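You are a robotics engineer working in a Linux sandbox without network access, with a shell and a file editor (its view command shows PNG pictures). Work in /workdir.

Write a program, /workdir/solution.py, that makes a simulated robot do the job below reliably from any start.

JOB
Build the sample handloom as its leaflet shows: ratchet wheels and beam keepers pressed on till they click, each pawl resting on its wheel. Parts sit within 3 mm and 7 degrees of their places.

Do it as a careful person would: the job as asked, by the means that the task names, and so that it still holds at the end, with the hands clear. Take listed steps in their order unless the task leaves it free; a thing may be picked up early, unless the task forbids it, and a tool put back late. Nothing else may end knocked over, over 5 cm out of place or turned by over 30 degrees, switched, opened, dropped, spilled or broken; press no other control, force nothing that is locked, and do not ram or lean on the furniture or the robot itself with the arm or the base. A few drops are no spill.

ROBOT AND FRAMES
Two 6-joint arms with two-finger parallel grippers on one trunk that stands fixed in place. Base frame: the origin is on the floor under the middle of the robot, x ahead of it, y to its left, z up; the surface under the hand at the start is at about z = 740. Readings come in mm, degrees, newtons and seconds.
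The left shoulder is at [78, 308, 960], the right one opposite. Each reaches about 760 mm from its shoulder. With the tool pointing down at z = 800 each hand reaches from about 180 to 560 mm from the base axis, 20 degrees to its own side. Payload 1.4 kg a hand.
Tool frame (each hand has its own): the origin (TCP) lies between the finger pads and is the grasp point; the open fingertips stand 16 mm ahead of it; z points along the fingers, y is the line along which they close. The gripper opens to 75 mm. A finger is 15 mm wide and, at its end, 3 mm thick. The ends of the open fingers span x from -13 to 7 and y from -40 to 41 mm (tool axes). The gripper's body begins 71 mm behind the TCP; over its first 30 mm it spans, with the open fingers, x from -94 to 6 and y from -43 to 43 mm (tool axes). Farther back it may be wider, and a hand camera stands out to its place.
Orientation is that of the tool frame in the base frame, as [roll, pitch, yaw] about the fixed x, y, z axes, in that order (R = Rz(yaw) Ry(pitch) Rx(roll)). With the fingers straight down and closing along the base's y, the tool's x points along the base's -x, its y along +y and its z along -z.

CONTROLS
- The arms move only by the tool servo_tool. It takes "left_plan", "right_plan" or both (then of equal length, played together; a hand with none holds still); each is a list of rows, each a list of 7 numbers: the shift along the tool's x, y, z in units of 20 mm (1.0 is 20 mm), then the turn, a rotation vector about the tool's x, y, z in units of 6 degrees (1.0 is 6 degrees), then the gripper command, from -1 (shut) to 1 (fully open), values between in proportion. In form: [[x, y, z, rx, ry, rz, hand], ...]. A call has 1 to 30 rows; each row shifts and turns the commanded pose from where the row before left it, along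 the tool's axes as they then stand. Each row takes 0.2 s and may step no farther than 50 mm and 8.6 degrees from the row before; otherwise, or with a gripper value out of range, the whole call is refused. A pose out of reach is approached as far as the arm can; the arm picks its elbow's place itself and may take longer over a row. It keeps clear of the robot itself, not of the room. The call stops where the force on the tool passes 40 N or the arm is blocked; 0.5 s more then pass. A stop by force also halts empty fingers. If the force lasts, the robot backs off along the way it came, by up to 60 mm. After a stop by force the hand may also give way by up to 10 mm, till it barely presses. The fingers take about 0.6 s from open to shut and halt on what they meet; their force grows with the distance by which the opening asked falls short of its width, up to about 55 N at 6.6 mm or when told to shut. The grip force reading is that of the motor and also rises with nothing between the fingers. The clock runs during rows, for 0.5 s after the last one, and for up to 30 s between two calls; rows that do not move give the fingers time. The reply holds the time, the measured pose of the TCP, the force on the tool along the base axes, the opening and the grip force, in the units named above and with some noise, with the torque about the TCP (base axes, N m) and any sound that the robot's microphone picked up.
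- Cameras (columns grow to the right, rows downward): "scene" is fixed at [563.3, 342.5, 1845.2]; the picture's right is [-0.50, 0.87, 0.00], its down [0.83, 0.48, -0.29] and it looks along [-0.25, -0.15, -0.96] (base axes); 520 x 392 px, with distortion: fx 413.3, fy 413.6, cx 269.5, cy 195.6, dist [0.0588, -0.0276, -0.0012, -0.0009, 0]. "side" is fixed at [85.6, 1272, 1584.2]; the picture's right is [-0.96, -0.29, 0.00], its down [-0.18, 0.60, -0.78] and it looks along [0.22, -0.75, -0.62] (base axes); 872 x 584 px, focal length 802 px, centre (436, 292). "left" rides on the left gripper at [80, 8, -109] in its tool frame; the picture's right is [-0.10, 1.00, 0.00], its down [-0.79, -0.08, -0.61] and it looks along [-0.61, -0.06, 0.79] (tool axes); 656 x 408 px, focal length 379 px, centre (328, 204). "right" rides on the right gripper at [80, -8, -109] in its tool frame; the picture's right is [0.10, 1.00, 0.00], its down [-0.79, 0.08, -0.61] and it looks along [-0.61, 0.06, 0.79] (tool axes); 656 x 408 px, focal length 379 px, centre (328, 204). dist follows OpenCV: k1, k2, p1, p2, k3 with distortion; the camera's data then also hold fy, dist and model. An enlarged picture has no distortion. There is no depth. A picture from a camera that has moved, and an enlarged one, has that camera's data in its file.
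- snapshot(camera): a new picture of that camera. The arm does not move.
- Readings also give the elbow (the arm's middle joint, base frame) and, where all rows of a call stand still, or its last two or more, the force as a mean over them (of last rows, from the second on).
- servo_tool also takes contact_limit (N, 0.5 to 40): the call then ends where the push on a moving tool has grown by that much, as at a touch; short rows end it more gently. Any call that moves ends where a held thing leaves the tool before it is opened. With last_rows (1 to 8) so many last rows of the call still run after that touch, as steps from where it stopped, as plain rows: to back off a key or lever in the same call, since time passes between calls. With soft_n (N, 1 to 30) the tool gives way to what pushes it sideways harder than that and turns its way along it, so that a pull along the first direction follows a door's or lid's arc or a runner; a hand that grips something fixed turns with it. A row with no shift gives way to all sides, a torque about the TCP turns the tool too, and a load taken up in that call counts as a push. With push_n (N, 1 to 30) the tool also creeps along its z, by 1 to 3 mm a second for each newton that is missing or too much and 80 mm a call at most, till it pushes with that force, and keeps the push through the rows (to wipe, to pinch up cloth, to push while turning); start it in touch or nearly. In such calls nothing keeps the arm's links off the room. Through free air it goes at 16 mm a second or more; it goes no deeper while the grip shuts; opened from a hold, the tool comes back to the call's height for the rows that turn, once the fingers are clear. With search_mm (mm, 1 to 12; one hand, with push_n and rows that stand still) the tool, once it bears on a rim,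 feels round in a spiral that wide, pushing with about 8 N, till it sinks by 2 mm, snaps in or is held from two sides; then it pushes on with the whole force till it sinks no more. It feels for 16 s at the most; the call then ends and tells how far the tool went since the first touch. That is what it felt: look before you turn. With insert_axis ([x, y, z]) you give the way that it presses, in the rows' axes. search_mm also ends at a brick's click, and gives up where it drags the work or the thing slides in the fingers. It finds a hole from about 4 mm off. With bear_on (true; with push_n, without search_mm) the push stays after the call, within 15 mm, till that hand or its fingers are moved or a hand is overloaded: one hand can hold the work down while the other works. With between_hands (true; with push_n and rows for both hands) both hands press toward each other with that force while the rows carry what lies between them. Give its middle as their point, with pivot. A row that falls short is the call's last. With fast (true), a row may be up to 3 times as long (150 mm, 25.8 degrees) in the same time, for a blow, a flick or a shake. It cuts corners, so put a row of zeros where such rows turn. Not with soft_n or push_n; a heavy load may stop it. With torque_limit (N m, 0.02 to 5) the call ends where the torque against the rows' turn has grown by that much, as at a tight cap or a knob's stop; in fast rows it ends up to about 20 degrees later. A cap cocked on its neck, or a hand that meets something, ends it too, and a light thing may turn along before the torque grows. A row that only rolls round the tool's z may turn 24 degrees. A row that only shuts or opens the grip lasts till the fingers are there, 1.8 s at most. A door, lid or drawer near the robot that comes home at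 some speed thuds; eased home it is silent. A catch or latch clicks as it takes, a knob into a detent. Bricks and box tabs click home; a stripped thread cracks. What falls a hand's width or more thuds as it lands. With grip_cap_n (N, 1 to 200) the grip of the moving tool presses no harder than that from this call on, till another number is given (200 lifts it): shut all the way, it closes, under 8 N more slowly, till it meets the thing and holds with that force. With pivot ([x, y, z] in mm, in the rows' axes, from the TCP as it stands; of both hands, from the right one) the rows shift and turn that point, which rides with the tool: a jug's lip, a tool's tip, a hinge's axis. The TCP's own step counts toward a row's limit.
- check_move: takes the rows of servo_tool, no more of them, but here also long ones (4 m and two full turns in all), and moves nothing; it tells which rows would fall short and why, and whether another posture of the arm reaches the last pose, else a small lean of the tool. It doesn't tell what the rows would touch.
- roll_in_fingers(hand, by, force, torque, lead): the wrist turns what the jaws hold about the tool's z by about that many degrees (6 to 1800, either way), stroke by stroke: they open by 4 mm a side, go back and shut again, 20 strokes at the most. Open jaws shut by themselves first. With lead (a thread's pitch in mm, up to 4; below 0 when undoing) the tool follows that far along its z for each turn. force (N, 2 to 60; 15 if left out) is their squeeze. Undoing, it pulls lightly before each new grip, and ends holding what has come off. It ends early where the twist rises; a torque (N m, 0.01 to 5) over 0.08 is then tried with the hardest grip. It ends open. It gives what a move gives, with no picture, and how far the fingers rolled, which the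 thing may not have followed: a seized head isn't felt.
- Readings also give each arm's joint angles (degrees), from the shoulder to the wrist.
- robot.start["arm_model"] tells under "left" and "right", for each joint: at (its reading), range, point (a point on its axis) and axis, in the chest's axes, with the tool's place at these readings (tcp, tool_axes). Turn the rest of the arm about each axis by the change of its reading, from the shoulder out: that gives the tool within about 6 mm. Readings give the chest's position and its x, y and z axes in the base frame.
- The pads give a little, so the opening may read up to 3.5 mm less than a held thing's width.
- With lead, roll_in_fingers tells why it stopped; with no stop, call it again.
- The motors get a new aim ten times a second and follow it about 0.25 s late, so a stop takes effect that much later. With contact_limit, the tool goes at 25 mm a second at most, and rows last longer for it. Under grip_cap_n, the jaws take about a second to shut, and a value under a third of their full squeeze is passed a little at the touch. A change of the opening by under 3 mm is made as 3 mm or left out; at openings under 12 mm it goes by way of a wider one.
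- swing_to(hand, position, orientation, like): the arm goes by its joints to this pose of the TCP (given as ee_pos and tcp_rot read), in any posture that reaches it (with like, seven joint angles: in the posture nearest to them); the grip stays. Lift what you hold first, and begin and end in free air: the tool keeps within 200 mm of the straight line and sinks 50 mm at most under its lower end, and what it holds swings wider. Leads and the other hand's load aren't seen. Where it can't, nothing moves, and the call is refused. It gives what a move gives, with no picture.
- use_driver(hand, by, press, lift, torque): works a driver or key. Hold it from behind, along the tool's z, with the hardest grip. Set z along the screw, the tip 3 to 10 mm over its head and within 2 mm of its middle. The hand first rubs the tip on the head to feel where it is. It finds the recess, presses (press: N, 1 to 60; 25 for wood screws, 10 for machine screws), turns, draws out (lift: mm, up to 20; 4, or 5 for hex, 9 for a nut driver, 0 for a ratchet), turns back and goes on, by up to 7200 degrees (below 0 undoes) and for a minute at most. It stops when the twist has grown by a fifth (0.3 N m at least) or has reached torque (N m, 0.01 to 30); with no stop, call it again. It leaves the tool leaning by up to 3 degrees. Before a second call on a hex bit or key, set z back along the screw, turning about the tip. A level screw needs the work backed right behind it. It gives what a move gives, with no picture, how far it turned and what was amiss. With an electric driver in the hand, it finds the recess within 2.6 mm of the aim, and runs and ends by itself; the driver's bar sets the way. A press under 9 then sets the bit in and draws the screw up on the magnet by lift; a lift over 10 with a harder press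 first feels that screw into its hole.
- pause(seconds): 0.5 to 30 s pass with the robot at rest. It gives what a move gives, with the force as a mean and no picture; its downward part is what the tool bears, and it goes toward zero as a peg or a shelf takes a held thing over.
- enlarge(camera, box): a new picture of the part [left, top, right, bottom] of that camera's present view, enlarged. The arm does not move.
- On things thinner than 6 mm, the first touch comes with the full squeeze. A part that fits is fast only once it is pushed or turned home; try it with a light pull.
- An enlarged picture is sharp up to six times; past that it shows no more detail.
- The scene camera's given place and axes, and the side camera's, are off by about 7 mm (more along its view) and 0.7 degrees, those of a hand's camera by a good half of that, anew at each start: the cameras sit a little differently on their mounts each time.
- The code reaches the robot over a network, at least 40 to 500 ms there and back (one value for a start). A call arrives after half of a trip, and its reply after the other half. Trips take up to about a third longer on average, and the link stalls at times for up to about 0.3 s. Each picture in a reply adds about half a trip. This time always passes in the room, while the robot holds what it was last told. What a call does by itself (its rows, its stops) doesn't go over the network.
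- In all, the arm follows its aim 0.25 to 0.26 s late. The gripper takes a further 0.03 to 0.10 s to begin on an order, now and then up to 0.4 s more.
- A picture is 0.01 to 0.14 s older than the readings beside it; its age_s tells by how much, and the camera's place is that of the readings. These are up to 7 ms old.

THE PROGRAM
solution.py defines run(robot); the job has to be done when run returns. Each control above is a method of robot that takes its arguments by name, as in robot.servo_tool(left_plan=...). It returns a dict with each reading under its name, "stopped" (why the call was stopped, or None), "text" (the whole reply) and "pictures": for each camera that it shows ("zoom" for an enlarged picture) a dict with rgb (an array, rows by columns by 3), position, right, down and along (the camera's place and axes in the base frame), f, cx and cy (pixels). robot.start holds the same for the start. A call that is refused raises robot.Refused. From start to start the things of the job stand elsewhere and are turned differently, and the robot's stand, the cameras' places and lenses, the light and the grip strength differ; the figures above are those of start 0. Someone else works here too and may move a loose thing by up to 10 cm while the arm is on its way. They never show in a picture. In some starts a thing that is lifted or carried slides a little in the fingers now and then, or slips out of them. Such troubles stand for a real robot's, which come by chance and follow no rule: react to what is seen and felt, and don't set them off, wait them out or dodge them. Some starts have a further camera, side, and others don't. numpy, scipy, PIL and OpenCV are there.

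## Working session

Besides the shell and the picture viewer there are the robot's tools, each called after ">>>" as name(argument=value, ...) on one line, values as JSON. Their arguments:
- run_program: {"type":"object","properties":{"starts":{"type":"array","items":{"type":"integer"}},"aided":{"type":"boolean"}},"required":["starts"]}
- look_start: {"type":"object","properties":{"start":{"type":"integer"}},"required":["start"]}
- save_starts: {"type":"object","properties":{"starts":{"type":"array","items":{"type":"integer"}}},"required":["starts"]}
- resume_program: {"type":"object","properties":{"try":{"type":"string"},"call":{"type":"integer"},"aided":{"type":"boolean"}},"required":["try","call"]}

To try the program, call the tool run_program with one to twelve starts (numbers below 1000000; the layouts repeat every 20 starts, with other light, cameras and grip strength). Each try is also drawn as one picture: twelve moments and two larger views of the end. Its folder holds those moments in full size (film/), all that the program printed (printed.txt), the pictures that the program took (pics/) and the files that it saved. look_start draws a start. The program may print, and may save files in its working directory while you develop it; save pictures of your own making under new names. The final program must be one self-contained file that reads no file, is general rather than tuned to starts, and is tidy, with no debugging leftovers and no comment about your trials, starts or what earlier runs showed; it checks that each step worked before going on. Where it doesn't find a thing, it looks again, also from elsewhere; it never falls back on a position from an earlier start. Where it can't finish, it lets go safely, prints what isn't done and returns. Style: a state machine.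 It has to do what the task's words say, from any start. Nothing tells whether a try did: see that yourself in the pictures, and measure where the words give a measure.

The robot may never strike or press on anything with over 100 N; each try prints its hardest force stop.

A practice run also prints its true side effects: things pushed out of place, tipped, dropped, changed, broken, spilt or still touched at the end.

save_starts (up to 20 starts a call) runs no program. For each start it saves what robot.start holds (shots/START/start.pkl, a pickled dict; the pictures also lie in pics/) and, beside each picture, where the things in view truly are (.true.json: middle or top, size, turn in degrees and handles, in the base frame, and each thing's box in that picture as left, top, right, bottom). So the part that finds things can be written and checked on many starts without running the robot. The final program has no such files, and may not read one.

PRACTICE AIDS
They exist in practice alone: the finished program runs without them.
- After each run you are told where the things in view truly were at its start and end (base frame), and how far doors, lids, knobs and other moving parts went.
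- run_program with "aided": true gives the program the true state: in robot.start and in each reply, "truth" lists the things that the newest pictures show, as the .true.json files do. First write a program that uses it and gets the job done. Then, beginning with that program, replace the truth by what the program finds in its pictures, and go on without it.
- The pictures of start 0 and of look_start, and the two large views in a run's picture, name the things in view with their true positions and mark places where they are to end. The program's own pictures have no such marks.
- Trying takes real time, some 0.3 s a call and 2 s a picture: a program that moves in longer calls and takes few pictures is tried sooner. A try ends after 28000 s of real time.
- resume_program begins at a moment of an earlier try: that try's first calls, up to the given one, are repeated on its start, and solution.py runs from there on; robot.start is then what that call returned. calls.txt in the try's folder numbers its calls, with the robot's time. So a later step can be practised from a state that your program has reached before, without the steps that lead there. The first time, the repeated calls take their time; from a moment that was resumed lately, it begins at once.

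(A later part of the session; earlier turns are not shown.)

```bash
cd /workdir && sed -n 340,374p src/h_build.py; cat src/f_loom.py
```

```text
    """Draws the base along the table to about a pose, by one of its ledges."""
    base, kind = world.base, kind_of('base')
    things = [t for t in world.things if t is not base]
    costs = np.array([kind.costs + sum(working(arm, things, T @ kind.tools, kind.openings, Planner.LIFT * Z) for T in (base.T, goal))
                      for arm in world.arms])
    if not np.isfinite(costs.min()):
        raise Setback('there is no way to take hold of the base')
    side, k = np.unravel_index(costs.argmin(), costs.shape)
    arm, tool, opening = world.arms[side], kind.tools[k], kind.openings[k]
    world.reach(arm, base.T @ tool @ pose(-Planner.BACK * Z))
    world.look(arm, starts=24)
    if not arm.seize(base.T @ tool, opening, kind.widths[k]):
        raise Setback('the fingers missed the base')
    grip, way, pull = inv(arm.tool) @ base.T, unit(goal[:3, 3] - base.T[:3, 3]), 1
    for T in line(arm.tool, goal @ inv(grip), 10.0):
        for pull in range(pull, 11):
            arm.bear(T, [(T[:3, 3], pull * way + 1.5 * Z)])
            if (T[:3, 3] - arm.tool[:3, 3]) @ way < 4:
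                break
    arm.relax()
    moved = arm.tool @ grip
    base.T = flat(*moved[:2, 3], base.T[2, 3], heading(moved))
    arm.let_go(opening)
    world.park(arm)
    for holder in world.holders:
        world.refit(holder)


# ---------------------------------------------------------------- the job

class Builder:
    """The state machine: each state does one thing, checks it, and returns the next state or raises a Setback."""

    PATIENCE, HOPELESS, MARGIN = 8, 1000.0, 15 * X

# ---------------------------------------------------------------- the loom

U, V = 0, 1


class Fitting:
    """How a kind of part goes home, along way in the base's frame. U and V are the two directions across that way.

    The part leads with a point nose mm ahead of its origin. rims tells with how many mm to go it can land on
    something, and in which directions it is then to be swept. In each direction it comes leaning by slant degrees
    and aside mm from its middle, and its guides may give way by give mm. For the last short mm there is no room
    for the fingers to open."""

    def __init__(self, nose, rims, slant, aside, give=(0, 0), way=-Z, short=0.0, clicks=False):
        self.nose, self.rims, self.way, self.short, self.clicks = nose, rims, way, short, clicks
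        self.slant, self.aside, self.give = (np.array(pair, float) for pair in (slant, aside, give))
        self.levels = np.array([max((left for left, axes in rims.items() if axis in axes), default=0) for axis in (U, V)])
        self.entry = max(rims) + 2


FITTINGS = {
    'side': Fitting(0, {14: (V, U), 7: (U,)}, (1, 12), (3, 4), (4, 0)),
    'post': Fitting(0, {17: (V, U)}, (8, 8), (4, 4)),
    'rail': Fitting(-18, {36: (V,), 18: (U,)}, (12, 0), (3.5, 0), (0, 4)),
    'beam': Fitting(0, {41: (V,), 30: (U,)}, (0, 0), (0, 0), (0, 3)),
    'wheel': Fitting(7, {17: (V,)}, (0, -12), (0, 3), way=Y, short=9, clicks=True),
    'keeper': Fitting(17, {17: (U,)}, (12, 0), (4, 0), clicks=True),
    'pawl': Fitting(5, {16: (V,)}, (0, -12), (0, 3), way=Y, short=7),
    'heddle': Fitting(0, {74: (U,), 67: (U, V)}, (10, 3.5), (3.5, 3), (4, 4)),
    'shuttle': Fitting(5, {8: (U,)}, (8, 0), (4, 0), (2, 4)),
}


# How loosely the parts sit in the loom: sigmas of their shift in mm and their turn in degrees, in the base's axes.
PLAY = {'side': ((0.3, 0.4, 0), (1.5, 0, 0)), 'post': ((0.3, 0.3, 0), (0.8, 0.8, 0)), 'rail': ((0.4, 0.8, 0), 0),
        'beam': ((0.3, 1.8, 0), 0), 'wheel': ((0, 2, 0), (0, 6, 0)), 'keeper': ((0, 1, 0), 0),
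        'pawl': ((0, 1.5, 0), (0, 3, 0)), 'heddle': ((1, 1, 0), 0), 'shuttle': ((1, 1, 0), 0)}


class Place:
    """Where a part belongs, in the base's frame. It is put in at T, from where it settles at home."""

    def __init__(self, kind, home, T=None):
        self.kind, self.home, self.fitting = kind, home, FITTINGS[kind.split()[-1]]
        self.T = home if T is None else T
        self.settling = home @ inv(self.T)
        self.part, self.done, self.fast, self.pressed = None, False, False, False

    def holds(self, T):
        """Tells whether the part, at the pose T in the base's frame, sits here."""
        shape, off = SHAPES[self.kind], inv(self.home) @ T
        return np.linalg.norm(apply(off, shape.middle) - shape.middle) < 3.5 and shape.depth(apply(off, shape.corners)).max() < 5.5


def pawl_place(s):
    """A pawl goes on raised over its wheel, and with its hub ahead, since a finger is in the way of its tip."""
    return Place('pawl', flat(s * 42, -100, 69.5, 90 - 90 * s) @ spun(X, 90) @ spun(Z, -3),
                 flat(s * 42, -99, 69.5, 90 - 93 * s) @ spun(X, 90) @ spun(Z, 5))


def leaflet_steps():
    return [
        [Place('plain side', flat(0, 85, -14)), Place('pinned side', flat(0, -85, -14))],
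        [Place('post', flat(0, 64, -17, 180)), Place('post', flat(0, -64, -17))]
        + mirrored(lambda s: Place('rail', flat(s * 128, 0, 30, 90))),
        [Place('cloth beam', flat(-85, 0, 40.6, 90)), Place('warp beam', flat(85, 0, 40.6, 90))],
        mirrored(lambda s: Place('wheel', pose((s * 85, -100, 40.6)) @ spun(X, 90)))
        + [Place('keeper', flat(s * 85, t * 85, 66)) for t in (-1, 1) for s in (-1, 1)],
        mirrored(pawl_place) + [Place('heddle', flat(0, 0, 23, 90)), Place('shuttle', flat(-35, 0, 88, 90))]]


class Hold:
    """A family of grips: the fingertips at one of the tips, closing along across, and pointing along towards
    after a lean about across. They open by gap a side, and only a hold that fits is used to put a part in."""

    def __init__(self, tips, across, towards, width, leans=range(-60, 61, 10), gap=7.0, fits=True, cost=0.0):
        self.width, self.gap, self.fits = width, gap, fits
        self.tools, self.costs = [], []
        for (rank, tip), lean, y in itertools.product(enumerate(tips), leans, (across, -across)):
            z = turn(across, lean) @ towards
            self.tools.append(pose(tip - TIP[2] * z, np.column_stack([np.cross(y, z), y, z])))
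            self.costs.append(cost + 0.3 * rank + (lean / 70) ** 2)


class Kind:
    """The grips of a kind of part as tool poses in its frame, and the turns that leave it as it was."""

    def __init__(self, name, holds, alike):
        self.shape, self.alike = SHAPES[name], np.array(alike)
        rows = [(T, cost, h.width, h.gap, h.fits) for h in holds for T, cost in zip(h.tools, h.costs)]
        tools, costs, widths, gaps, fits = (np.array(column) for column in zip(*rows))
        alone = Obstacles([Thing(name, self.shape, pose())])
        free = alone.room(hand_pieces(tools, widths + 2 * gaps)) > 1.5
        self.tools = (self.alike[:, None] @ tools[free]).reshape(-1, 4, 4)
        self.costs, self.widths, self.gaps, self.fits = (np.tile(a[free], len(alike)) for a in (costs, widths, gaps, fits))
        self.openings = self.widths + 2 * self.gaps


@functools.cache
def kind_of(name):
    same, half_turn = [pose()], [pose(), spun(Z, 180)]
    if name == 'base':
        return Kind(name, [Hold([(x, 98.25, -10) for x in (0, 50, -50, 100, -100)], Y, -Z, 13.5, (-20, 0, 20), 4.0)], half_turn)
    if name.endswith('side'):
        fallen = mirrored(lambda s: Hold([(x, 3 * s, 73) for x in (-107, 107)], X, s * Y, 30.8, (-20, 0, 20), 3.5, False))
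        return Kind(name, [Hold([(0, 0, 77), (12, 0, 77), (-12, 0, 77)], Y, -Z, 12)] + fallen, same)
    if name.endswith('beam'):
        tips = [(x, 0, -7) for x in (0, 20, -20, 40, -40)]
        return Kind(name, [Hold(tips, Y, -Z, 34 if name == 'cloth beam' else 40, range(-60, 61, 15), gap=5.0)],
                    [spun(X, a) for a in range(0, 360, 20)])
    if name == 'rail':
        return Kind(name, [Hold([(x, 0, 24) for x in (0, 25, -25)], Y, -Z, 10),
                           Hold([(x, 2.5, 22) for x in (55, -55)], Z, Y, 44, (-30, 0, 30), 5.0, False)], half_turn)
    if name == 'post':
        return Kind(name, [Hold([(0, 0, 88), (0, 0, 96)], X, -Z, 24),
                           Hold([(0, 0, 40)], X, -Z, 24, (-90, -70, 70, 90), fits=False),
                           Hold([(0, 0, 30)], Y, -Z, 20, (-90, -70, 70, 90), fits=False)], same)
    if name == 'heddle':
        return Kind(name, [Hold([(x, 0, 72) for x in (0, 25, -25)], Y, -Z, 10)], half_turn)
    if name == 'shuttle':
        return Kind(name, [Hold([(x, 0, -4) for x in (0, 20, -20, 40, -40)], Y, -Z, 27, gap=5.0),
                           Hold([(x, 0, 0) for x in (75, -75)], Z, Y, 10, (-30, 0, 30), fits=False)],
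                    half_turn + [T @ spun(X, 180) for T in half_turn])
    if name == 'keeper':
        wide = range(-90, 91, 15)
        return Kind(name, [Hold([(0, 0, 2.5), (0, 0, 5), (8, 0, 4), (11, 0, 4)], Y, -Z, 15, wide, gap=5.0),
                           Hold([(0, 0, 2.5), (0, 0, 5), (0, 3, 6), (0, -3, 6)], X, -Z, 30, wide, gap=4.0, cost=0.3),
                           Hold([(0, y, -10) for y in (3, -3)], X, -Z, 12, range(90, 271, 30), 5.0, False),
                           Hold([(0, 0, -8)], Y, -Z, 12, range(90, 271, 30), 5.0, False),
                           Hold([(x, y, -2.5) for x in (-3, 0, 3) for y in (-3, 1)], Z, -Y, 29, range(-90, 91, 10), 4.0, False)], half_turn)
    if name == 'wheel':
        return Kind(name, [Hold([(0, 0, -4)], Y, -Z, 44, (-40, -20, 0, 20, 40), gap=5.0, fits=False),
                           Hold([(10, 0, 0)], Z, -X, 14, (0,), gap=4.0)],
                    [spun(Z, a) @ spun(X, b) for a in np.arange(0, 360, 22.5) for b in (0, 180)])
    return Kind(name, [Hold([(0, 0, -2.5)], Y, -Z, 18, (-40, -20, 0, 20, 40), gap=5.0, fits=False),
                       Hold([(34, -3, 0)], Z, -Y, 10, gap=4.0)], [pose(), spun(X, 180)])


def upright(up):
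    return Rotation.align_vectors([Z], [unit(up)])[0].as_matrix()


def lying(shape, R):
    return pose(-(shape.corners @ R[2]).min() * Z, R)


def rests_of(name):
    """The poses in which a part can lie on the level z = 0; in the first it is safe to put it down."""
    ups = {'post': (Z, X, -X, Y, -Y), 'keeper': (Z, Y, -Z, (0.88, 0, 0.47)), 'rail': (Z, Y), 'heddle': (Z, Y),
           'plain side': (Z, Y, -Y), 'pinned side': (Z, -Y, (0, 0.97, 0.23)), 'pawl': (Z, (-0.08, 1, 0))}.get(name, [Z])
    return [lying(SHAPES[name], upright(up)) for up in ups]


def attitudes(name, tilted):
    """The ways in which a part may lie turned: at rest on a level, or leaning on something as well."""
    shape, rests = SHAPES[name], [T[:3, :3] for T in rests_of(name)]
    if tilted:
        ups = [turn(Z, 137.5 * k) @ turn(Y, math.degrees(math.acos(1 - (k + 0.5) / 20))) @ Z for k in range(40)]
        rests += [upright(up / np.maximum(shape.high - shape.low, 40) ** 0.75) for up in ups]
    return np.vstack([turns(Z, np.arange(0, 360, np.clip(400 / shape.reach, 4, 12))) @ R for R in rests])


class Leg:
    """One hand's share in moving a part: its grip, the part's pose at the end, and what happens there."""

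    PLACE, PASS, PUT_DOWN, PUT_BACK = 'place', 'pass', 'put down', 'put back'

    def __init__(self, arm, tool, width, gap, fits, end=None, ending=None):
        self.arm, self.tool, self.width, self.gap, self.fits = arm, tool, width, gap, fits
        self.opening, self.end, self.ending = width + 2 * gap, end, ending

    def until(self, end, ending):
        return Leg(self.arm, self.tool, self.width, self.gap, self.fits, end, ending)


class Planner:
    """Finds the legs that take a part to its place: directly, from hand to hand, or by way of a put-down."""

    BACK, LIFT, STAND_OFF = 45.0, 45.0, 20.0
    PASSING, RESTING, FREEING = 5.0, 7.0, 50.0

    def __init__(self, arms, things, part, place, base, leeway=0.0, whim=0):
        """The fingers may brush things by leeway mm. After setbacks, a whim above 0 makes it try other grips."""
        self.arms, self.part, self.kind, self.leeway = arms, part, kind_of(part.name), leeway
        self.costs = self.kind.costs + np.random.default_rng(whim).uniform(0, min(whim, 3), len(self.kind.costs))
        self.things = [t for t in things if t is not part]
        way, short = base[:3, :3] @ place.fitting.way, place.fitting.short
        self.goals = base @ place.T @ self.kind.alike
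        self.short, self.out = -way * short, -way * (place.fitting.entry + self.STAND_OFF - short)
        fits, count = self.kind.fits, len(self.kind.tools)
        self.last_costs = {arm: np.full(count, np.inf) for arm in arms}
        self.last_ends = {arm: np.zeros((count, 4, 4)) for arm in arms}
        for arm in arms:
            self.last_costs[arm][fits], self.last_ends[arm][fits] = self.placing(
                arm, self.kind.tools[fits], self.kind.openings[fits])

    def lifting(self, arm, tools, openings, most=150):
        return working(arm, self.things, tools, openings, self.LIFT * Z, self.leeway, most)

    def picking(self, arm, T, costs=0.0):
        """For each grip, the cost of picking the part up from the pose T, on top of the given costs."""
        costs, kind = costs + self.costs, self.kind
        ks = np.isfinite(costs)
        costs[ks] += self.lifting(arm, T @ kind.tools[ks], kind.openings[ks], 300)
        return costs

    def placing(self, arm, tools, openings):
        """For each of some grips: the cost of putting the part in with it, and the part's pose then."""
        every = (shifted(self.goals, self.short) @ tools[:, None]).reshape(-1, 4, 4)
        _, first, back = np.unique((every.reshape(-1, 16) @ np.sqrt(np.arange(16))).round(4), True, True)
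        cost = working(arm, self.things, every[first], np.repeat(openings, len(self.goals))[first], self.out, self.leeway)
        cost = cost[back].reshape(len(tools), -1)
        return cost.min(1), self.goals[cost.argmin(1)]

    def leg(self, arm, k):
        kind = self.kind
        return Leg(arm, kind.tools[k], kind.widths[k], kind.gaps[k], kind.fits[k], self.last_ends[arm][k], Leg.PLACE)

    def plan(self, held=None):
        """The cost and the legs, beginning with the leg held if the part is in a hand already."""
        if held:
            cost, end = self.placing(held.arm, held.tool[None], np.array([held.opening]))
            firsts, plans = [(0.0, held)], [(cost[0] if held.fits else np.inf, [held.until(end[0], Leg.PLACE)])]
        else:
            firsts, plans = [], []
            for arm in self.arms:
                costs = self.picking(arm, self.part.T)
                firsts += [(costs[k], self.leg(arm, k)) for k in np.argsort(costs)[:25] if np.isfinite(costs[k])]
                costs = costs + self.last_costs[arm]
                plans.append((costs.min(), [self.leg(arm, costs.argmin())]))
        placeable = any(np.isfinite(costs).any() for costs in self.last_costs.values())
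        for planning in (self.passing, self.resting, self.freeing) if placeable else ():
            plans += planning(firsts, min(cost for cost, _ in plans))
        cost, legs = min(plans, key=lambda plan: plan[0])
        return cost, legs if np.isfinite(cost) else []

    def passing(self, firsts, limit):
        pairs, plans = [], []
        for cost, leg in firsts:
            taker = next(a for a in self.arms if a is not leg.arm)
            costs = cost + self.PASSING + self.costs + self.last_costs[taker]
            ks = np.argsort(costs)[:min(200, (costs < limit).sum())]
            if len(ks):
                costs = costs[ks] + cramped(self.between_hands(leg, ks) - 1, self.leeway / 2)
                pairs += [(costs[i], leg, self.leg(taker, ks[i])) for i in np.argsort(costs)[:5]]
        for cost, giving, taking in sorted(pairs, key=lambda pair: pair[0])[:40]:
            if cost + 0.5 < limit:
                effort, end = self.meeting(giving, taking)
                plans.append((cost + effort, [giving.until(end, Leg.PASS), taking]))
                limit = min(limit, cost + effort)
        return plans

    def between_hands(self, leg, ks):
        """The room between the hand of a leg and hands with the grips ks, either of them open."""
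        kind, rooms = self.kind, []
        for mine, theirs in ((leg.width, kind.openings), (leg.opening, kind.widths)):
            hand = [Thing('hand', shape, T[0]) for shape, T in hand_pieces(leg.tool[None], mine)]
            rooms.append(Obstacles(hand).room(hand_pieces(kind.tools[ks], theirs[ks]), 8.0))
        return np.minimum(*rooms)

    def meeting(self, giving, taking):
        """The cost of the best pose at which to pass the part on, and that pose."""
        poses = meeting_poses()
        qs = [[leg.arm.joints(poses @ leg.tool @ pose(-back * Z)) for back in (0, self.BACK)] for leg in (giving, taking)]
        cost = sum(strain(q) + (q[:, 3:] ** 2).sum(1) / 12000 for pair in qs for q in pair) / 2
        for k in np.argsort(cost)[:min(8, np.isfinite(cost).sum())]:
            giver, taker = giving.arm.body(qs[0][0][k], giving.opening), taking.arm.pieces(qs[1][0][k], taking.opening)
            rooms = [Obstacles(giver).room(taker[4:]), Obstacles(giver[4:]).room(taker[:4]),
                     Mover(giving.arm, self.things, giving.opening, self.part, inv(giving.tool)).room([qs[0][0][k]]),
                     Mover(taking.arm, self.things, taking.opening).room([qs[1][0][k]])]
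            if min(rooms) > 12:
                return cost[k], poses[k]
        return np.inf, None

    def spots(self, rest, count):
        """Poses in which the part can be left on a tray or on the base, lying as it does in the pose rest."""
        rng, shape = np.random.default_rng(0), self.kind.shape
        floors = [t.T @ pose(rng.uniform(t.shape.low, t.shape.high) * (1, 1, 0) + FLOORS[t.name] * Z)
                  for t in self.things if t.name in FLOORS for _ in range(count)]
        spots = np.array([T @ spun(Z, rng.uniform(0, 360)) @ rest @ self.kind.alike[rng.integers(len(self.kind.alike))]
                          for T in floors])
        under = apply(spots, shape.corners[np.argsort(shape.corners[:, 0])[::1 + len(shape.corners) // 16]])
        under[:, :, 2] = under[:, :, 2].min(1, keepdims=True) - 3
        borne = [t.shape.depth(apply(inv(t.T), under.reshape(-1, 3))) < 0 for t in self.things if t.name in FLOORS]
        free = Obstacles(self.things).room([(shape, shifted(spots, 8 * Z))], 8.0) > 7.5
        return spots[free & np.any(borne, 0).reshape(len(spots), -1).all(1)]

    def resting(self, firsts, limit):
        if not firsts or limit < self.RESTING + 2:
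            return []
        spots, plans = self.spots(rests_of(self.part.name)[0], 500), []
        if not len(spots):
            return []

        def rough(arm, tools, costs):
            at = (spots[:, None] @ tools).reshape(-1, 4, 4)
            return (strain(arm.joints(at)) + 2.5 * (1 + at[:, 2, 2])).reshape(len(spots), -1).T + costs[:, None]
        lasts = {arm: np.argsort(costs + self.costs)[:60] for arm, costs in self.last_costs.items()}
        putting = np.vstack([rough(leg.arm, leg.tool[None], np.array([cost])) for cost, leg in firsts])
        taking = np.vstack([rough(arm, self.kind.tools[ks], self.last_costs[arm][ks]) for arm, ks in lasts.items()])
        total = putting.min(0) + taking.min(0)
        for k in np.argsort(total)[:min(10, np.isfinite(total).sum())]:
            options = [firsts[i] for i in np.argsort(putting[:, k])[:3]]
            costs = [cost + self.lifting(leg.arm, (spots[k] @ leg.tool)[None], np.array([leg.opening]))[0] for cost, leg in options]
            cost = min(costs) + min(self.picking(arm, spots[k], self.last_costs[arm]).min() for arm in self.arms)
            plans.append((cost + self.RESTING, [options[np.argmin(costs)][1].until(spots[k], Leg.PUT_DOWN)]))
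        return plans

    def freeing(self, firsts, limit):
        """As a last resort the part is only put down where there are more ways to take it."""
        plans = []
        for rest in rests_of(self.part.name) if np.isinf(limit) else []:
            spots = self.spots(rest, 200)
            for cost, leg in sorted(firsts, key=lambda first: first[0])[:3]:
                costs = cost + self.lifting(leg.arm, spots @ leg.tool, np.full(len(spots), leg.opening))
                for k in np.argsort(costs)[:min(3, np.isfinite(costs).sum())]:
                    ways = sum(np.isfinite(self.picking(arm, spots[k])).sum() for arm in self.arms)
                    plans.append((self.FREEING + costs[k] + 200 / (ways + 1), [leg.until(spots[k], Leg.PUT_DOWN)]))
            if plans:
                break
        return plans


def working(arm, things, tools, openings, away, leeway=0.0, most=150):
    """What it costs to work at each of some tool poses, to come along the fingers and to leave by away."""
    qs = [arm.joints(T) for T in (tools, tools @ pose(-Planner.BACK * Z), shifted(tools, away))]
    cost = sum(strain(q) for q in qs) / 3 + 2.5 * (1 + tools[:, 2, 2])
    rows = np.argsort(cost)[:min(most, np.isfinite(cost).sum())]
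    total = np.full(len(cost), np.inf)
    if len(rows):
        room = Mover(arm, things, np.tile(openings[rows], 3)).room(np.vstack([q[rows] for q in qs]), 8.0)
        total[rows] = cost[rows] + cramped(room.reshape(3, -1).min(0), leeway)
    return total


def cramped(room, leeway=0.0):
    """What it costs to work with so little room. At a price, up to leeway mm of the least room may be lacking."""
    lack = np.maximum(0.8 - room, 0)
    return np.where(lack <= leeway, 4 / (room + lack) - 0.5 + 14 * lack / max(leeway, 1), np.inf)


@functools.cache
def meeting_poses(count=5000):
    poses = np.tile(np.eye(4), (count, 1, 1))
    poses[:, :3, :3] = Rotation.random(count, 0).as_matrix()
    poses[:, :3, 3] = np.random.default_rng(0).uniform((330, -90, 930), (470, 90, 1020), (count, 3))
    return poses
```

```bash
cd /workdir && cat src/b_models.py; cat src/d_arm.py
```

```text
# ---------------------------------------------------------------- the kit

TABLE = 740.0
ANY, WOOD, TAN, SIDE, BROWN, GREY, RED, YELLOW, WHITE, BLUE, CRIMSON, METAL = range(12)


def tint(green, blue, slant, long, narrow):
    """A colour as an ellipse in the plane of log(G/R) and log(B/R)."""
    way = unit([slant, 1.0])
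    return [green, blue, way[0] / long, way[1] / long, way[1] / narrow, -way[0] / narrow]


PALETTE = np.array([
    [0] * 6, tint(-0.38, -0.88, 0.42, 0.42, 0.10), tint(-0.29, -0.70, 0.42, 0.38, 0.10),
    tint(-0.54, -1.25, 0.28, 0.70, 0.15), tint(-0.29, -0.52, 0.45, 0.55, 0.14),
    tint(-0.04, -0.08, 0.45, 0.30, 0.12), tint(-0.92, -1.35, 0.55, 0.50, 0.18),
    tint(-0.28, -2.10, 0.03, 0.90, 0.20), tint(-0.09, -0.22, 0.50, 0.28, 0.10),
    tint(0.35, 0.85, 0.55, 0.45, 0.14), tint(-1.30, -1.45, 0.70, 0.55, 0.22), [0] * 6])
SHADES = {WHITE: 1, GREY: -1, BROWN: -1}

ORIGIN = (0, 0, 0)


def mirrored(make):
    return [make(s) for s in (-1, 1)]


def base_shape():
    """The origin is the middle of the top; x runs along the grooves."""
    deep = (-14, 0)
    solids = [box((-160, 160), (-105, 105), (-22, -14), WOOD), box((-160, 160), (-53.5, 53.5), deep, WOOD)]
    for s in (-1, 1):
        solids += [box((-160, 160), (s * 91.5, s * 105), deep, WOOD), box((-160, 160), (s * 74.5, s * 78.5), deep, WOOD)]
        solids += mirrored(lambda t: box((t * 145.5, t * 160), (s * 78.5, s * 91.5), deep, WOOD))
        solids += mirrored(lambda t: box((t * 12.5, t * 160), (s * 53.5, s * 74.5), deep, WOOD))
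    return Shape(solids)


def comb(xs, half, lows, highs, colour):
    return [box(xs[i:i + 2], (-half, half), zs, colour) for i, zs in enumerate(zip(lows, highs))]


def side_shape(pinned):
    xs = [-145, -133.6, -122.4, -91.6, -78.4, -60, -46.5, -23.5, 60, 78.4, 91.6, 122.4, 133.6, 145]
    tops = [80, 62, 80, 48.6, 80, 105, 97, 105, 80, 48.6, 80, 62, 80]
    pins = mirrored(lambda s: rod((s * 42, 0, 83.7), Y, (-25.5, -6), 3.8, METAL)) if pinned else []
    return Shape(comb(xs, 6, [0] * 13, tops, SIDE) + pins)


def beam_shape(yarn):
    """x runs from the steel stub to the knob."""
    core = [((-110, -94.8), 4, METAL), ((-94.8, 92.6), 6, WOOD), ((-77.5, 77.5), 15, WOOD), ((92.6, 107.6), 16.9, WOOD)]
    return Shape([rod(ORIGIN, X, *piece) for piece in core + yarn])


def wheel_shape():
    """Its flanks mirror whatever is near, so only the toothed rims of its faces are looked for."""
    rim = [turn(Z, 22.5 * k + a) @ (r, 0, 0) for k in range(16) for a, r in ((-8, 20), (-2.5, 22), (2.5, 22), (8, 20))]
    body = Solid([turn(Z, 22.5 * k) @ (21, 0, z) for k in range(16) for z in (-6.9, 6.9)], METAL, seen=False)
    face = Solid([turn(Z, 45 * k) @ (16, 0, z) for k in range(8) for z in (-7, 7)], GREY, seen=False)
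    lines = [(a + z * Z, b + z * Z) for a, b in zip(rim, rim[1:] + rim[:1]) for z in (-7, 7)]
    return Shape([body, face], mirrored(lambda s: ((0, 0, 7 * s), Z, 4.6)), lines, spacing=1.5)


def pawl_shape():
    """The origin is the middle of the hole; x runs to the tip."""
    shank = Solid([(x, s * y, z) for x, y in ((4, 7.5), (52, 4.8), (54.7, 0)) for s in (-1, 1) for z in (-5, 5)], RED)
    return Shape([rod(ORIGIN, Z, (-5, 5), 9, RED), shank], holes=mirrored(lambda s: ((0, 0, 5 * s), Z, 4.3)), spacing=1.5)


def tray_solids(ys):
    rim = (5.5, 15.5)
    return ([box((-160, 160), ys, (0, 5.5), TAN), box((-160, 160), (ys[0], ys[0] + 5), rim, TAN),
             box((-160, 160), (ys[1] - 5, ys[1]), rim, TAN)]
            + mirrored(lambda s: box((s * 155, s * 160), (ys[0] + 5, ys[1] - 5), rim, TAN)))


def frame_tray_shape():
    solids = tray_solids((-250.5, 35.5))
    for s in (-1, 1):
        solids += [box((s * 37, s * 53), ys, (5.5, 23), TAN)
                   for ys in ((-197, -191.5), (-180.5, -149.5), (-138.5, -107.5), (-96.5, -50.5), (-37.5, -6.5), (6.5, 20))]
        solids += [box((s * 105.5, s * 139), (-229, -191), (5.5, 27), TAN)]
    return Shape(solids, spacing=3)


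def fittings_tray_shape():
    solids = tray_solids((-128, 148)) + [box((-125, 125), (-111.3, -85), (5.5, 26.5), TAN)]
    for ys in ((28, 41.5), (54.5, 105.5), (118.5, 131)):
        solids += mirrored(lambda s: box((s * 81, s * 89), ys, (5.5, 37.5), TAN))
    return Shape(solids, spacing=3)


SHAPES = {
    'table': Shape([box((-200, 1200), (-900, 1200), (-30, 0), ANY, seen=False)]),
    'leaflet': Shape([Solid([(x, y, z) for x, z in ((0, 0), (150, 258), (190, 0)) for y in (-210, 210)], WHITE)],
                     spacing=6, berth=12),
    'base': base_shape(),
    'frame tray': frame_tray_shape(),
    'fittings tray': fittings_tray_shape(),
    'plain side': side_shape(False),
    'pinned side': side_shape(True),
    'rail': Shape(comb([-103, -92, -78, 78, 92, 103], 5, [0, 18, 0, 18, 0], [44] * 5, WOOD)),
    'post': Shape([box((-12, 12), (-10, 10), (0, 40), WOOD), box((-12, 12), (-10, 2), (40, 110), WOOD)]
                  + mirrored(lambda s: box((s * 5.6, s * 12), (2, 10), (40, 110), WOOD))),
    'heddle': Shape([box((-61.5, 61.5), (-5, 5), zs, BROWN) for zs in ((0, 12.5), (77.3, 90))]
                    + mirrored(lambda s: box((s * 52, s * 61.5), (-5, 5), (12.5, 77.3), BROWN))
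                    + [box((-55, 55), (-1, 1), (5, 85), METAL, seen=False)]),
    'cloth beam': beam_shape([((-60, 60), 17, WHITE)]),
    'warp beam': beam_shape([((24 * k - 60, 24 * k - 36), 20, (BLUE, CRIMSON)[k % 2]) for k in range(5)]),
    'shuttle': Shape([box((-100, 100), (-10.8, 10.8), (-5, 5), WOOD),
                      Solid([(s * x, t * y, u * z) for x, y, z in ((53.5, 10.8, 6.5), (50.5, 13.5, 6.5), (50.5, 10.8, 9.5))
                             for s in (-1, 1) for t in (-1, 1) for u in (-1, 1)], YELLOW, soft=True)]),
    'wheel': wheel_shape(),
    'pawl': pawl_shape(),
    'keeper': Shape([box((-15, 15), (-7.5, 7.5), (0, 12), BROWN), box((-6, 6), (-6, 6), (-17, 0), BROWN)], spacing=1.0),
}

# The heights at which parts can rest on the things that hold them.
FLOORS = {'base': 0.0, 'frame tray': 5.5, 'fittings tray': 5.5}

# Where the parts are packed, in the frame of their tray.
PACKING = {
    'frame tray': [('plain side', flat(0, 0, 9)), ('pinned side', flat(0, -44, 9)), ('rail', flat(0, -102, 9)),
                   ('rail', flat(0, -144, 9)), ('heddle', flat(0, -186, 9)),
                   ('post', flat(-122, -210, 9, 90)), ('post', flat(122, -210, 9, 90))],
    'fittings tray': [('cloth beam', flat(0, 112, 32)), ('warp beam', flat(0, 48, 32)), ('shuttle', flat(0, 0, 15.5))]
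    + [('wheel', flat(x, -50, 13)) for x in (-115, -45)] + [('pawl', flat(x, -50, 11)) for x in (8, 86)]
    + [('keeper', flat(x, -98, 27)) for x in (-105, -35, 35, 105)],
}


# ---------------------------------------------------------------- the arms

OPEN = 75.0
TIP = np.array([0, 0, 16.0])
WRIST = np.array([-44, 0, -166.3])
DOWN = np.diag([-1.0, 1, -1])
UPPER_ARM, FOREARM, WRIST_DROP = np.array([0, 0, 264.0]), np.array([-60, 0, 245.0]), np.array([0, 0, 74.0])
STIFFNESS = np.array([80, 80, 80, 12, 10, 10]) * 1000.0
LOWEST, HIGHEST = np.array([-120, -85, 22, -87, -85, -116]), np.array([120, 115, 170, 87, 85, 116])


def finger_shape(s):
    """In the tool's axes, with the pad on the plane y = 0."""
    def cut(back, thick):
        return [(x, s * y, 15.8 - back) for x in (6.1, -5.5 - 0.84 * back) for y in (0.04 * back - 0.4, thick)]
    cuts = [cut(0, 2.3), cut(28, 7.0), cut(52, 17.1), cut(72, 25.6)]
    lines = [(cuts[0][0], cuts[0][1]), (cuts[0][1], cuts[1][1]), (cuts[1][1], cuts[2][1]), (cut(8, 0)[2], cuts[2][2])]
    solids = [Solid(a + b, GREY, seen=False) for a, b in ((cuts[0], cuts[1]), (cuts[1], cuts[3]))]
    return Shape(solids + [box((-94, 6), (0, s * 26), (-71, -54), GREY, seen=False)],
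                 lines=lines, spacing=1.5, fringe=1.0)


def robot_shape(solids, berth=8.0):
    return Shape(solids, fringe=4.0, berth=berth, spacing=6)


FINGERS = mirrored(finger_shape)
PALM = robot_shape([box((-94, 6), (-43, 43), (-86, -60), ANY)], berth=3.0)
HAND = robot_shape([rod((-44, 0, 0), Z, (-200, -86), 30, ANY), box((-100, -70), (-22, 22), (-125, -86), ANY),
                    box((-14, 75), (-12, 12), (-131, -116), ANY), box((70, 106), (-22, 22), (-140, -103), ANY)], berth=6.0)
LINKS = [robot_shape([rod(ORIGIN, Z, (0, 295), 36, ANY)]),
         robot_shape([rod((-45, 0, 0), Z, (-30, 275), 44, ANY)]),
         robot_shape([box((-35, 35), (-40, 40), (-45, 32), ANY), rod((0, 0, -74), X, (20, 100), 34, ANY)])]
TRUNK = Shape([box((-70, 160), (-440, 440), (810, 860), ANY)], spacing=8, berth=5.0)
SHOULDERS = robot_shape([rod((-15, 0, 0), Z, (860, 1500), 30, ANY)]
                        + mirrored(lambda s: rod((65, s * 300, 0), Z, (860, 1000), 55, ANY)))


def frames(q):
    """For rows of joint angles: the poses of upper arm, forearm, wrist and tool, from the arm's foot."""
    T = np.tile(np.eye(4), (4, len(q), 1, 1))
    swing = turns(Z, q[:, 0])
    R = [swing @ turns(Y, pitch) for pitch in (q[:, 1], q[:, 1:3].sum(1), q[:, 1:4].sum(1) - 180)]
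    T[:, :, :3, :3] = R + [R[2] @ turns(X, q[:, 4]) @ turns(Z, q[:, 5]) @ DOWN]
    T[0, :, :3, 3] = swing @ (20 * X)
    for k, reach in enumerate((R[0] @ UPPER_ARM, R[1] @ FOREARM, -R[2] @ WRIST_DROP - T[3, :, :3, :3] @ WRIST)):
        T[k + 1, :, :3, 3] = T[k, :, :3, 3] + reach
    return T


def angles(T):
    """Joint angles for a stack of tool poses given from the arm's foot; nan where out of reach."""
    wrist = T[:, :3, 3] + T[:, :3, :3] @ WRIST
    swing = np.degrees(np.arctan2(wrist[:, 1], wrist[:, 0]))
    R = turns(Z, -swing) @ T[:, :3, :3] @ DOWN
    pitch, roll, spin = np.arctan2(R[:, 0, 2], R[:, 2, 2]), np.arcsin(-R[:, 1, 2].clip(-1, 1)), np.arctan2(*R[:, 1, :2].T)
    out = np.hypot(wrist[:, 0], wrist[:, 1]) - 20 + WRIST_DROP[2] * np.sin(pitch)
    up = wrist[:, 2] + WRIST_DROP[2] * np.cos(pitch)
    a, b = UPPER_ARM[2], np.linalg.norm(FOREARM)
    cosine = (out ** 2 + up ** 2 - a * a - b * b) / (2 * a * b)
    bend = np.arccos(np.where(np.abs(cosine) < 1, cosine, np.nan))
    shoulder = np.arctan2(out, up) - np.arctan2(b * np.sin(bend), a + b * np.cos(bend))
    elbow = bend + math.atan2(-FOREARM[0], FOREARM[2])
    return np.column_stack([swing, np.degrees([shoulder, elbow, pitch + math.pi - shoulder - elbow, roll, spin]).T])


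def strain(q):
    """Grows as joints near their stops; inf beyond them."""
    room = np.nan_to_num(np.minimum(q - LOWEST, HIGHEST - q), nan=-1)
    return np.where(room.min(-1) > 0, (np.maximum(1 - room / 22, 0) ** 2).sum(-1) * 4, np.inf)


def hand_pieces(tools, opening):
    """The two fingers, the palm and the rest of a hand, each with its poses for a stack of tool poses."""
    half = tools[:, :3, 1] * np.reshape(opening, (-1, 1)) / 2
    return [(FINGERS[0], shifted(tools, -half)), (FINGERS[1], shifted(tools, half)), (PALM, tools), (HAND, tools)]


def camera_pose(picture):
    u, _, vt = np.linalg.svd(np.array([picture['right'], picture['down'], picture['along']]).T)
    return pose(picture['position'], u @ vt)


class Arm:
    """One arm. All poses are true ones: the readings are put right by what its camera has seen."""

    # Sigmas of the joints' offsets in degrees, and of the foot's shift in mm and its lean in degrees.
    DOUBT = np.array([1.5, 1.5, 1.5, 3, 3, 3, 10, 10, 6, 0.4, 0.4])

    def __init__(self, robot, name):
        self.robot, self.name, self.side = robot, name, 1 if name == 'left' else -1
        self.nominal, self.parked = pose((60, self.side * 300, 960)), np.array([self.side * 95.0, -15, 105, 60, 0, 0])
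        self.errors, self.spread = np.zeros(11), np.diag(self.DOUBT ** 2)
        self.sightings, self.local = [], np.eye(4)
        self.load, self.grip, self.flush, self.width = None, None, None, 0.0
        self.asked, self.squeeze = OPEN, 200
        self.clicked = self.watching = False
        self.read(robot.start)
        self.aim = self.q
        self.mount = self.nominal_mount = inv(self.tool) @ camera_pose(robot.start['pictures'][name])

    def read(self, reply):
        self.reply = reply
        R = Rotation.from_euler('xyz', reply[self.name + '_tcp_rot'], degrees=True).as_matrix()
        self.q = angles((inv(self.nominal) @ pose(reply[self.name + '_ee_pos'], R))[None])[0]
        self.opening = reply[self.name + '_opening']
        self.force = np.array(reply[self.name + '_contact_force'])
        heard = str(reply.get('heard'))
        self.clicked = (self.clicked or 'snap' in heard or 'click' in heard) and 'pop' not in heard
        self.carry()

    def carry(self):
        if self.load:
            self.load.T = self.tool @ self.grip

    def foot(self, errors):
        return self.nominal @ pose(errors[6:9], rot(np.radians([errors[9], errors[10], 0])))

    def links(self, q):
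        return self.local @ self.foot(self.errors) @ frames(np.atleast_2d(q) + self.errors[:6])

    def joints(self, T):
        """The readings at which the tool stands at a pose, or at each of a stack of poses."""
        q = angles((inv(self.local @ self.foot(self.errors)) @ T).reshape(-1, 4, 4)) - self.errors[:6]
        return q.reshape(T.shape[:-2] + (6,))

    @property
    def tool(self):
        return self.links(self.q)[3, 0]

    @property
    def aimed(self):
        return self.links(self.aim)[3, 0]

    def pieces(self, q, opening):
        """The arm's shapes, each with its poses for the rows of q: the hand's first, the upper arm last."""
        links = self.links(q)
        return hand_pieces(links[3], opening) + list(zip(LINKS, links))[::-1]

    def body(self, q=None, opening=None):
        pieces = self.pieces(self.q if q is None else q, self.opening if opening is None else opening)
        return [Thing(self.name + ' arm', shape, T[0]) for shape, T in pieces]

    def camera(self, q, errors):
        return self.foot(errors) @ frames(q[None] + errors[:6])[3, 0] @ self.mount

    def camera_doubt(self):
        """A root of the covariance of where the camera is, as a twist about the TCP."""
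        here, pivot = inv(self.camera(self.q, self.errors)), self.tool[:3, 3]
        J = np.array([untwist(self.camera(self.q, self.errors + 0.1 * e) @ here, pivot) * 10 for e in np.eye(11)]).T
        return np.linalg.cholesky(J @ self.spread @ J.T + np.diag(np.r_[[1.5] * 3, [0.005] * 3] ** 2))

    @property
    def unfamiliar(self):
        """Whether the arm stands free in a posture unlike those that its errors were found in."""
        return all(np.abs(q - self.q).max() > 22 for q, *_ in self.sightings) and apart(self.tool, self.aimed)[0] < 4

    def learn(self, seen, covariance):
        """Takes in one more true pose of the camera, and solves for the arm's errors anew."""
        noise = covariance + np.diag(np.r_[[0.8] * 3, [0.003] * 3] ** 2)
        self.sightings.append((self.q, seen, self.tool[:3, 3], np.linalg.inv(np.linalg.cholesky(noise))))

        def misses(errors):
            return np.concatenate([weight @ untwist(T @ inv(self.camera(q, errors)), pivot)
                                   for q, T, pivot, weight in self.sightings] + [errors / self.DOUBT])
        best = least_squares(misses, self.errors, loss='soft_l1', f_scale=2.0, max_nfev=20)
        self.errors, self.spread = best.x, np.linalg.inv(best.jac.T @ best.jac)

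    def play(self, qs):
        """Runs through rows of joint angles."""
        poses = frames(np.vstack([self.aim, qs]))[3]
        steps = np.linalg.inv(poses[:-1]) @ poses[1:]
        rows = np.column_stack([steps[:, :3, 3] / 20, np.degrees(rotvec(steps)) / 6,
                                np.full(len(steps), 2 * self.asked / OPEN - 1)])
        for first in range(0, len(rows), 30):
            plan = {self.name + '_plan': rows[first:first + 30].tolist()}
            self.read(self.robot.servo_tool(**plan, grip_cap_n=self.squeeze))
            if self.reply['stopped']:
                self.aim = self.q
                raise Setback(f'the {self.name} arm was stopped: {self.reply["stopped"]}')
        self.aim = qs[-1]

    def slide(self, goal, step=12.0):
        """Moves the aim straight to goal; against something that holds it, the tool stays behind and presses."""
        qs = self.joints(line(self.aimed, goal, step))
        if not np.isfinite(qs).all():
            raise Setback('the way is out of reach')
        self.play(qs)

    def settle(self, goal, within=1.0, tries=4):
        """In free air: goes straight to goal, and trims away what the joints' friction leaves."""
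        self.slide(goal)
        for _ in range(tries):
            distance, turned = apart(self.tool, goal)
            if distance < within and turned < 0.5 * within:
                break
            self.aim = self.joints(between(goal, self.tool, 0.7))
            self.slide(goal)

    def levers(self, point, q):
        """How a point that rides with the tool moves, in mm for a radian of each joint."""
        tools = self.links(np.vstack([q, q + np.eye(6)]))[3]
        return np.degrees(apply(tools[1:], apply(inv(tools[0]), [point]))[:, 0] - point)

    def compliance(self, point):
        """How far such a point gives way, in mm for each newton."""
        levers = self.levers(point, self.q)
        return levers.T / STIFFNESS @ levers

    def strained(self, tool, pushes):
        """The aim with which the soft joints, held at the pose tool, push with some forces, each at its point."""
        q = self.joints(tool)
        if not np.isfinite(q).all():
            raise Setback('the way is out of reach')
        return q + sum(np.degrees(self.levers(point, q) @ force / STIFFNESS) for point, force in pushes)

    def bear(self, tool, pushes):
        goal = np.clip(self.strained(tool, pushes), LOWEST, HIGHEST)
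        distance, turned = apart(self.aimed, self.links(goal)[3, 0])
        self.play(np.linspace(self.aim, goal, 2 + int(max(distance / 4, turned / 2)))[1:])

    def jaws(self, opening, squeeze=200):
        self.asked, self.squeeze = float(np.clip(opening, 0, OPEN)), squeeze
        self.play(np.tile(self.aim, (3 if squeeze == 200 else 6, 1)))

    def relax(self):
        """Takes the aim back to where the tool is, and forgets a load that is no longer between the fingers."""
        self.bear(self.tool, [])
        self.jaws(self.asked, self.squeeze)
        if self.opening < self.width - 4:
            self.load = None

    def seize(self, goal, opening, width):
        """Brings the fingers to a pose and shuts them. Tells whether they met something of that width."""
        self.jaws(opening)
        self.settle(goal @ pose(-18 * Z), 1.5)
        self.settle(goal)
        self.jaws(0)
        return -5 < self.opening - width < 2.5

    def take(self, part, grip):
        self.load, self.grip, self.flush, self.width, part.holder = part, grip, grip, self.opening, None

    def let_go(self, opening):
        """Opens the fingers and draws them back."""
        self.load = None
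        self.jaws(opening)
        self.slide(self.aimed @ pose(-45 * Z), step=8.0)
```

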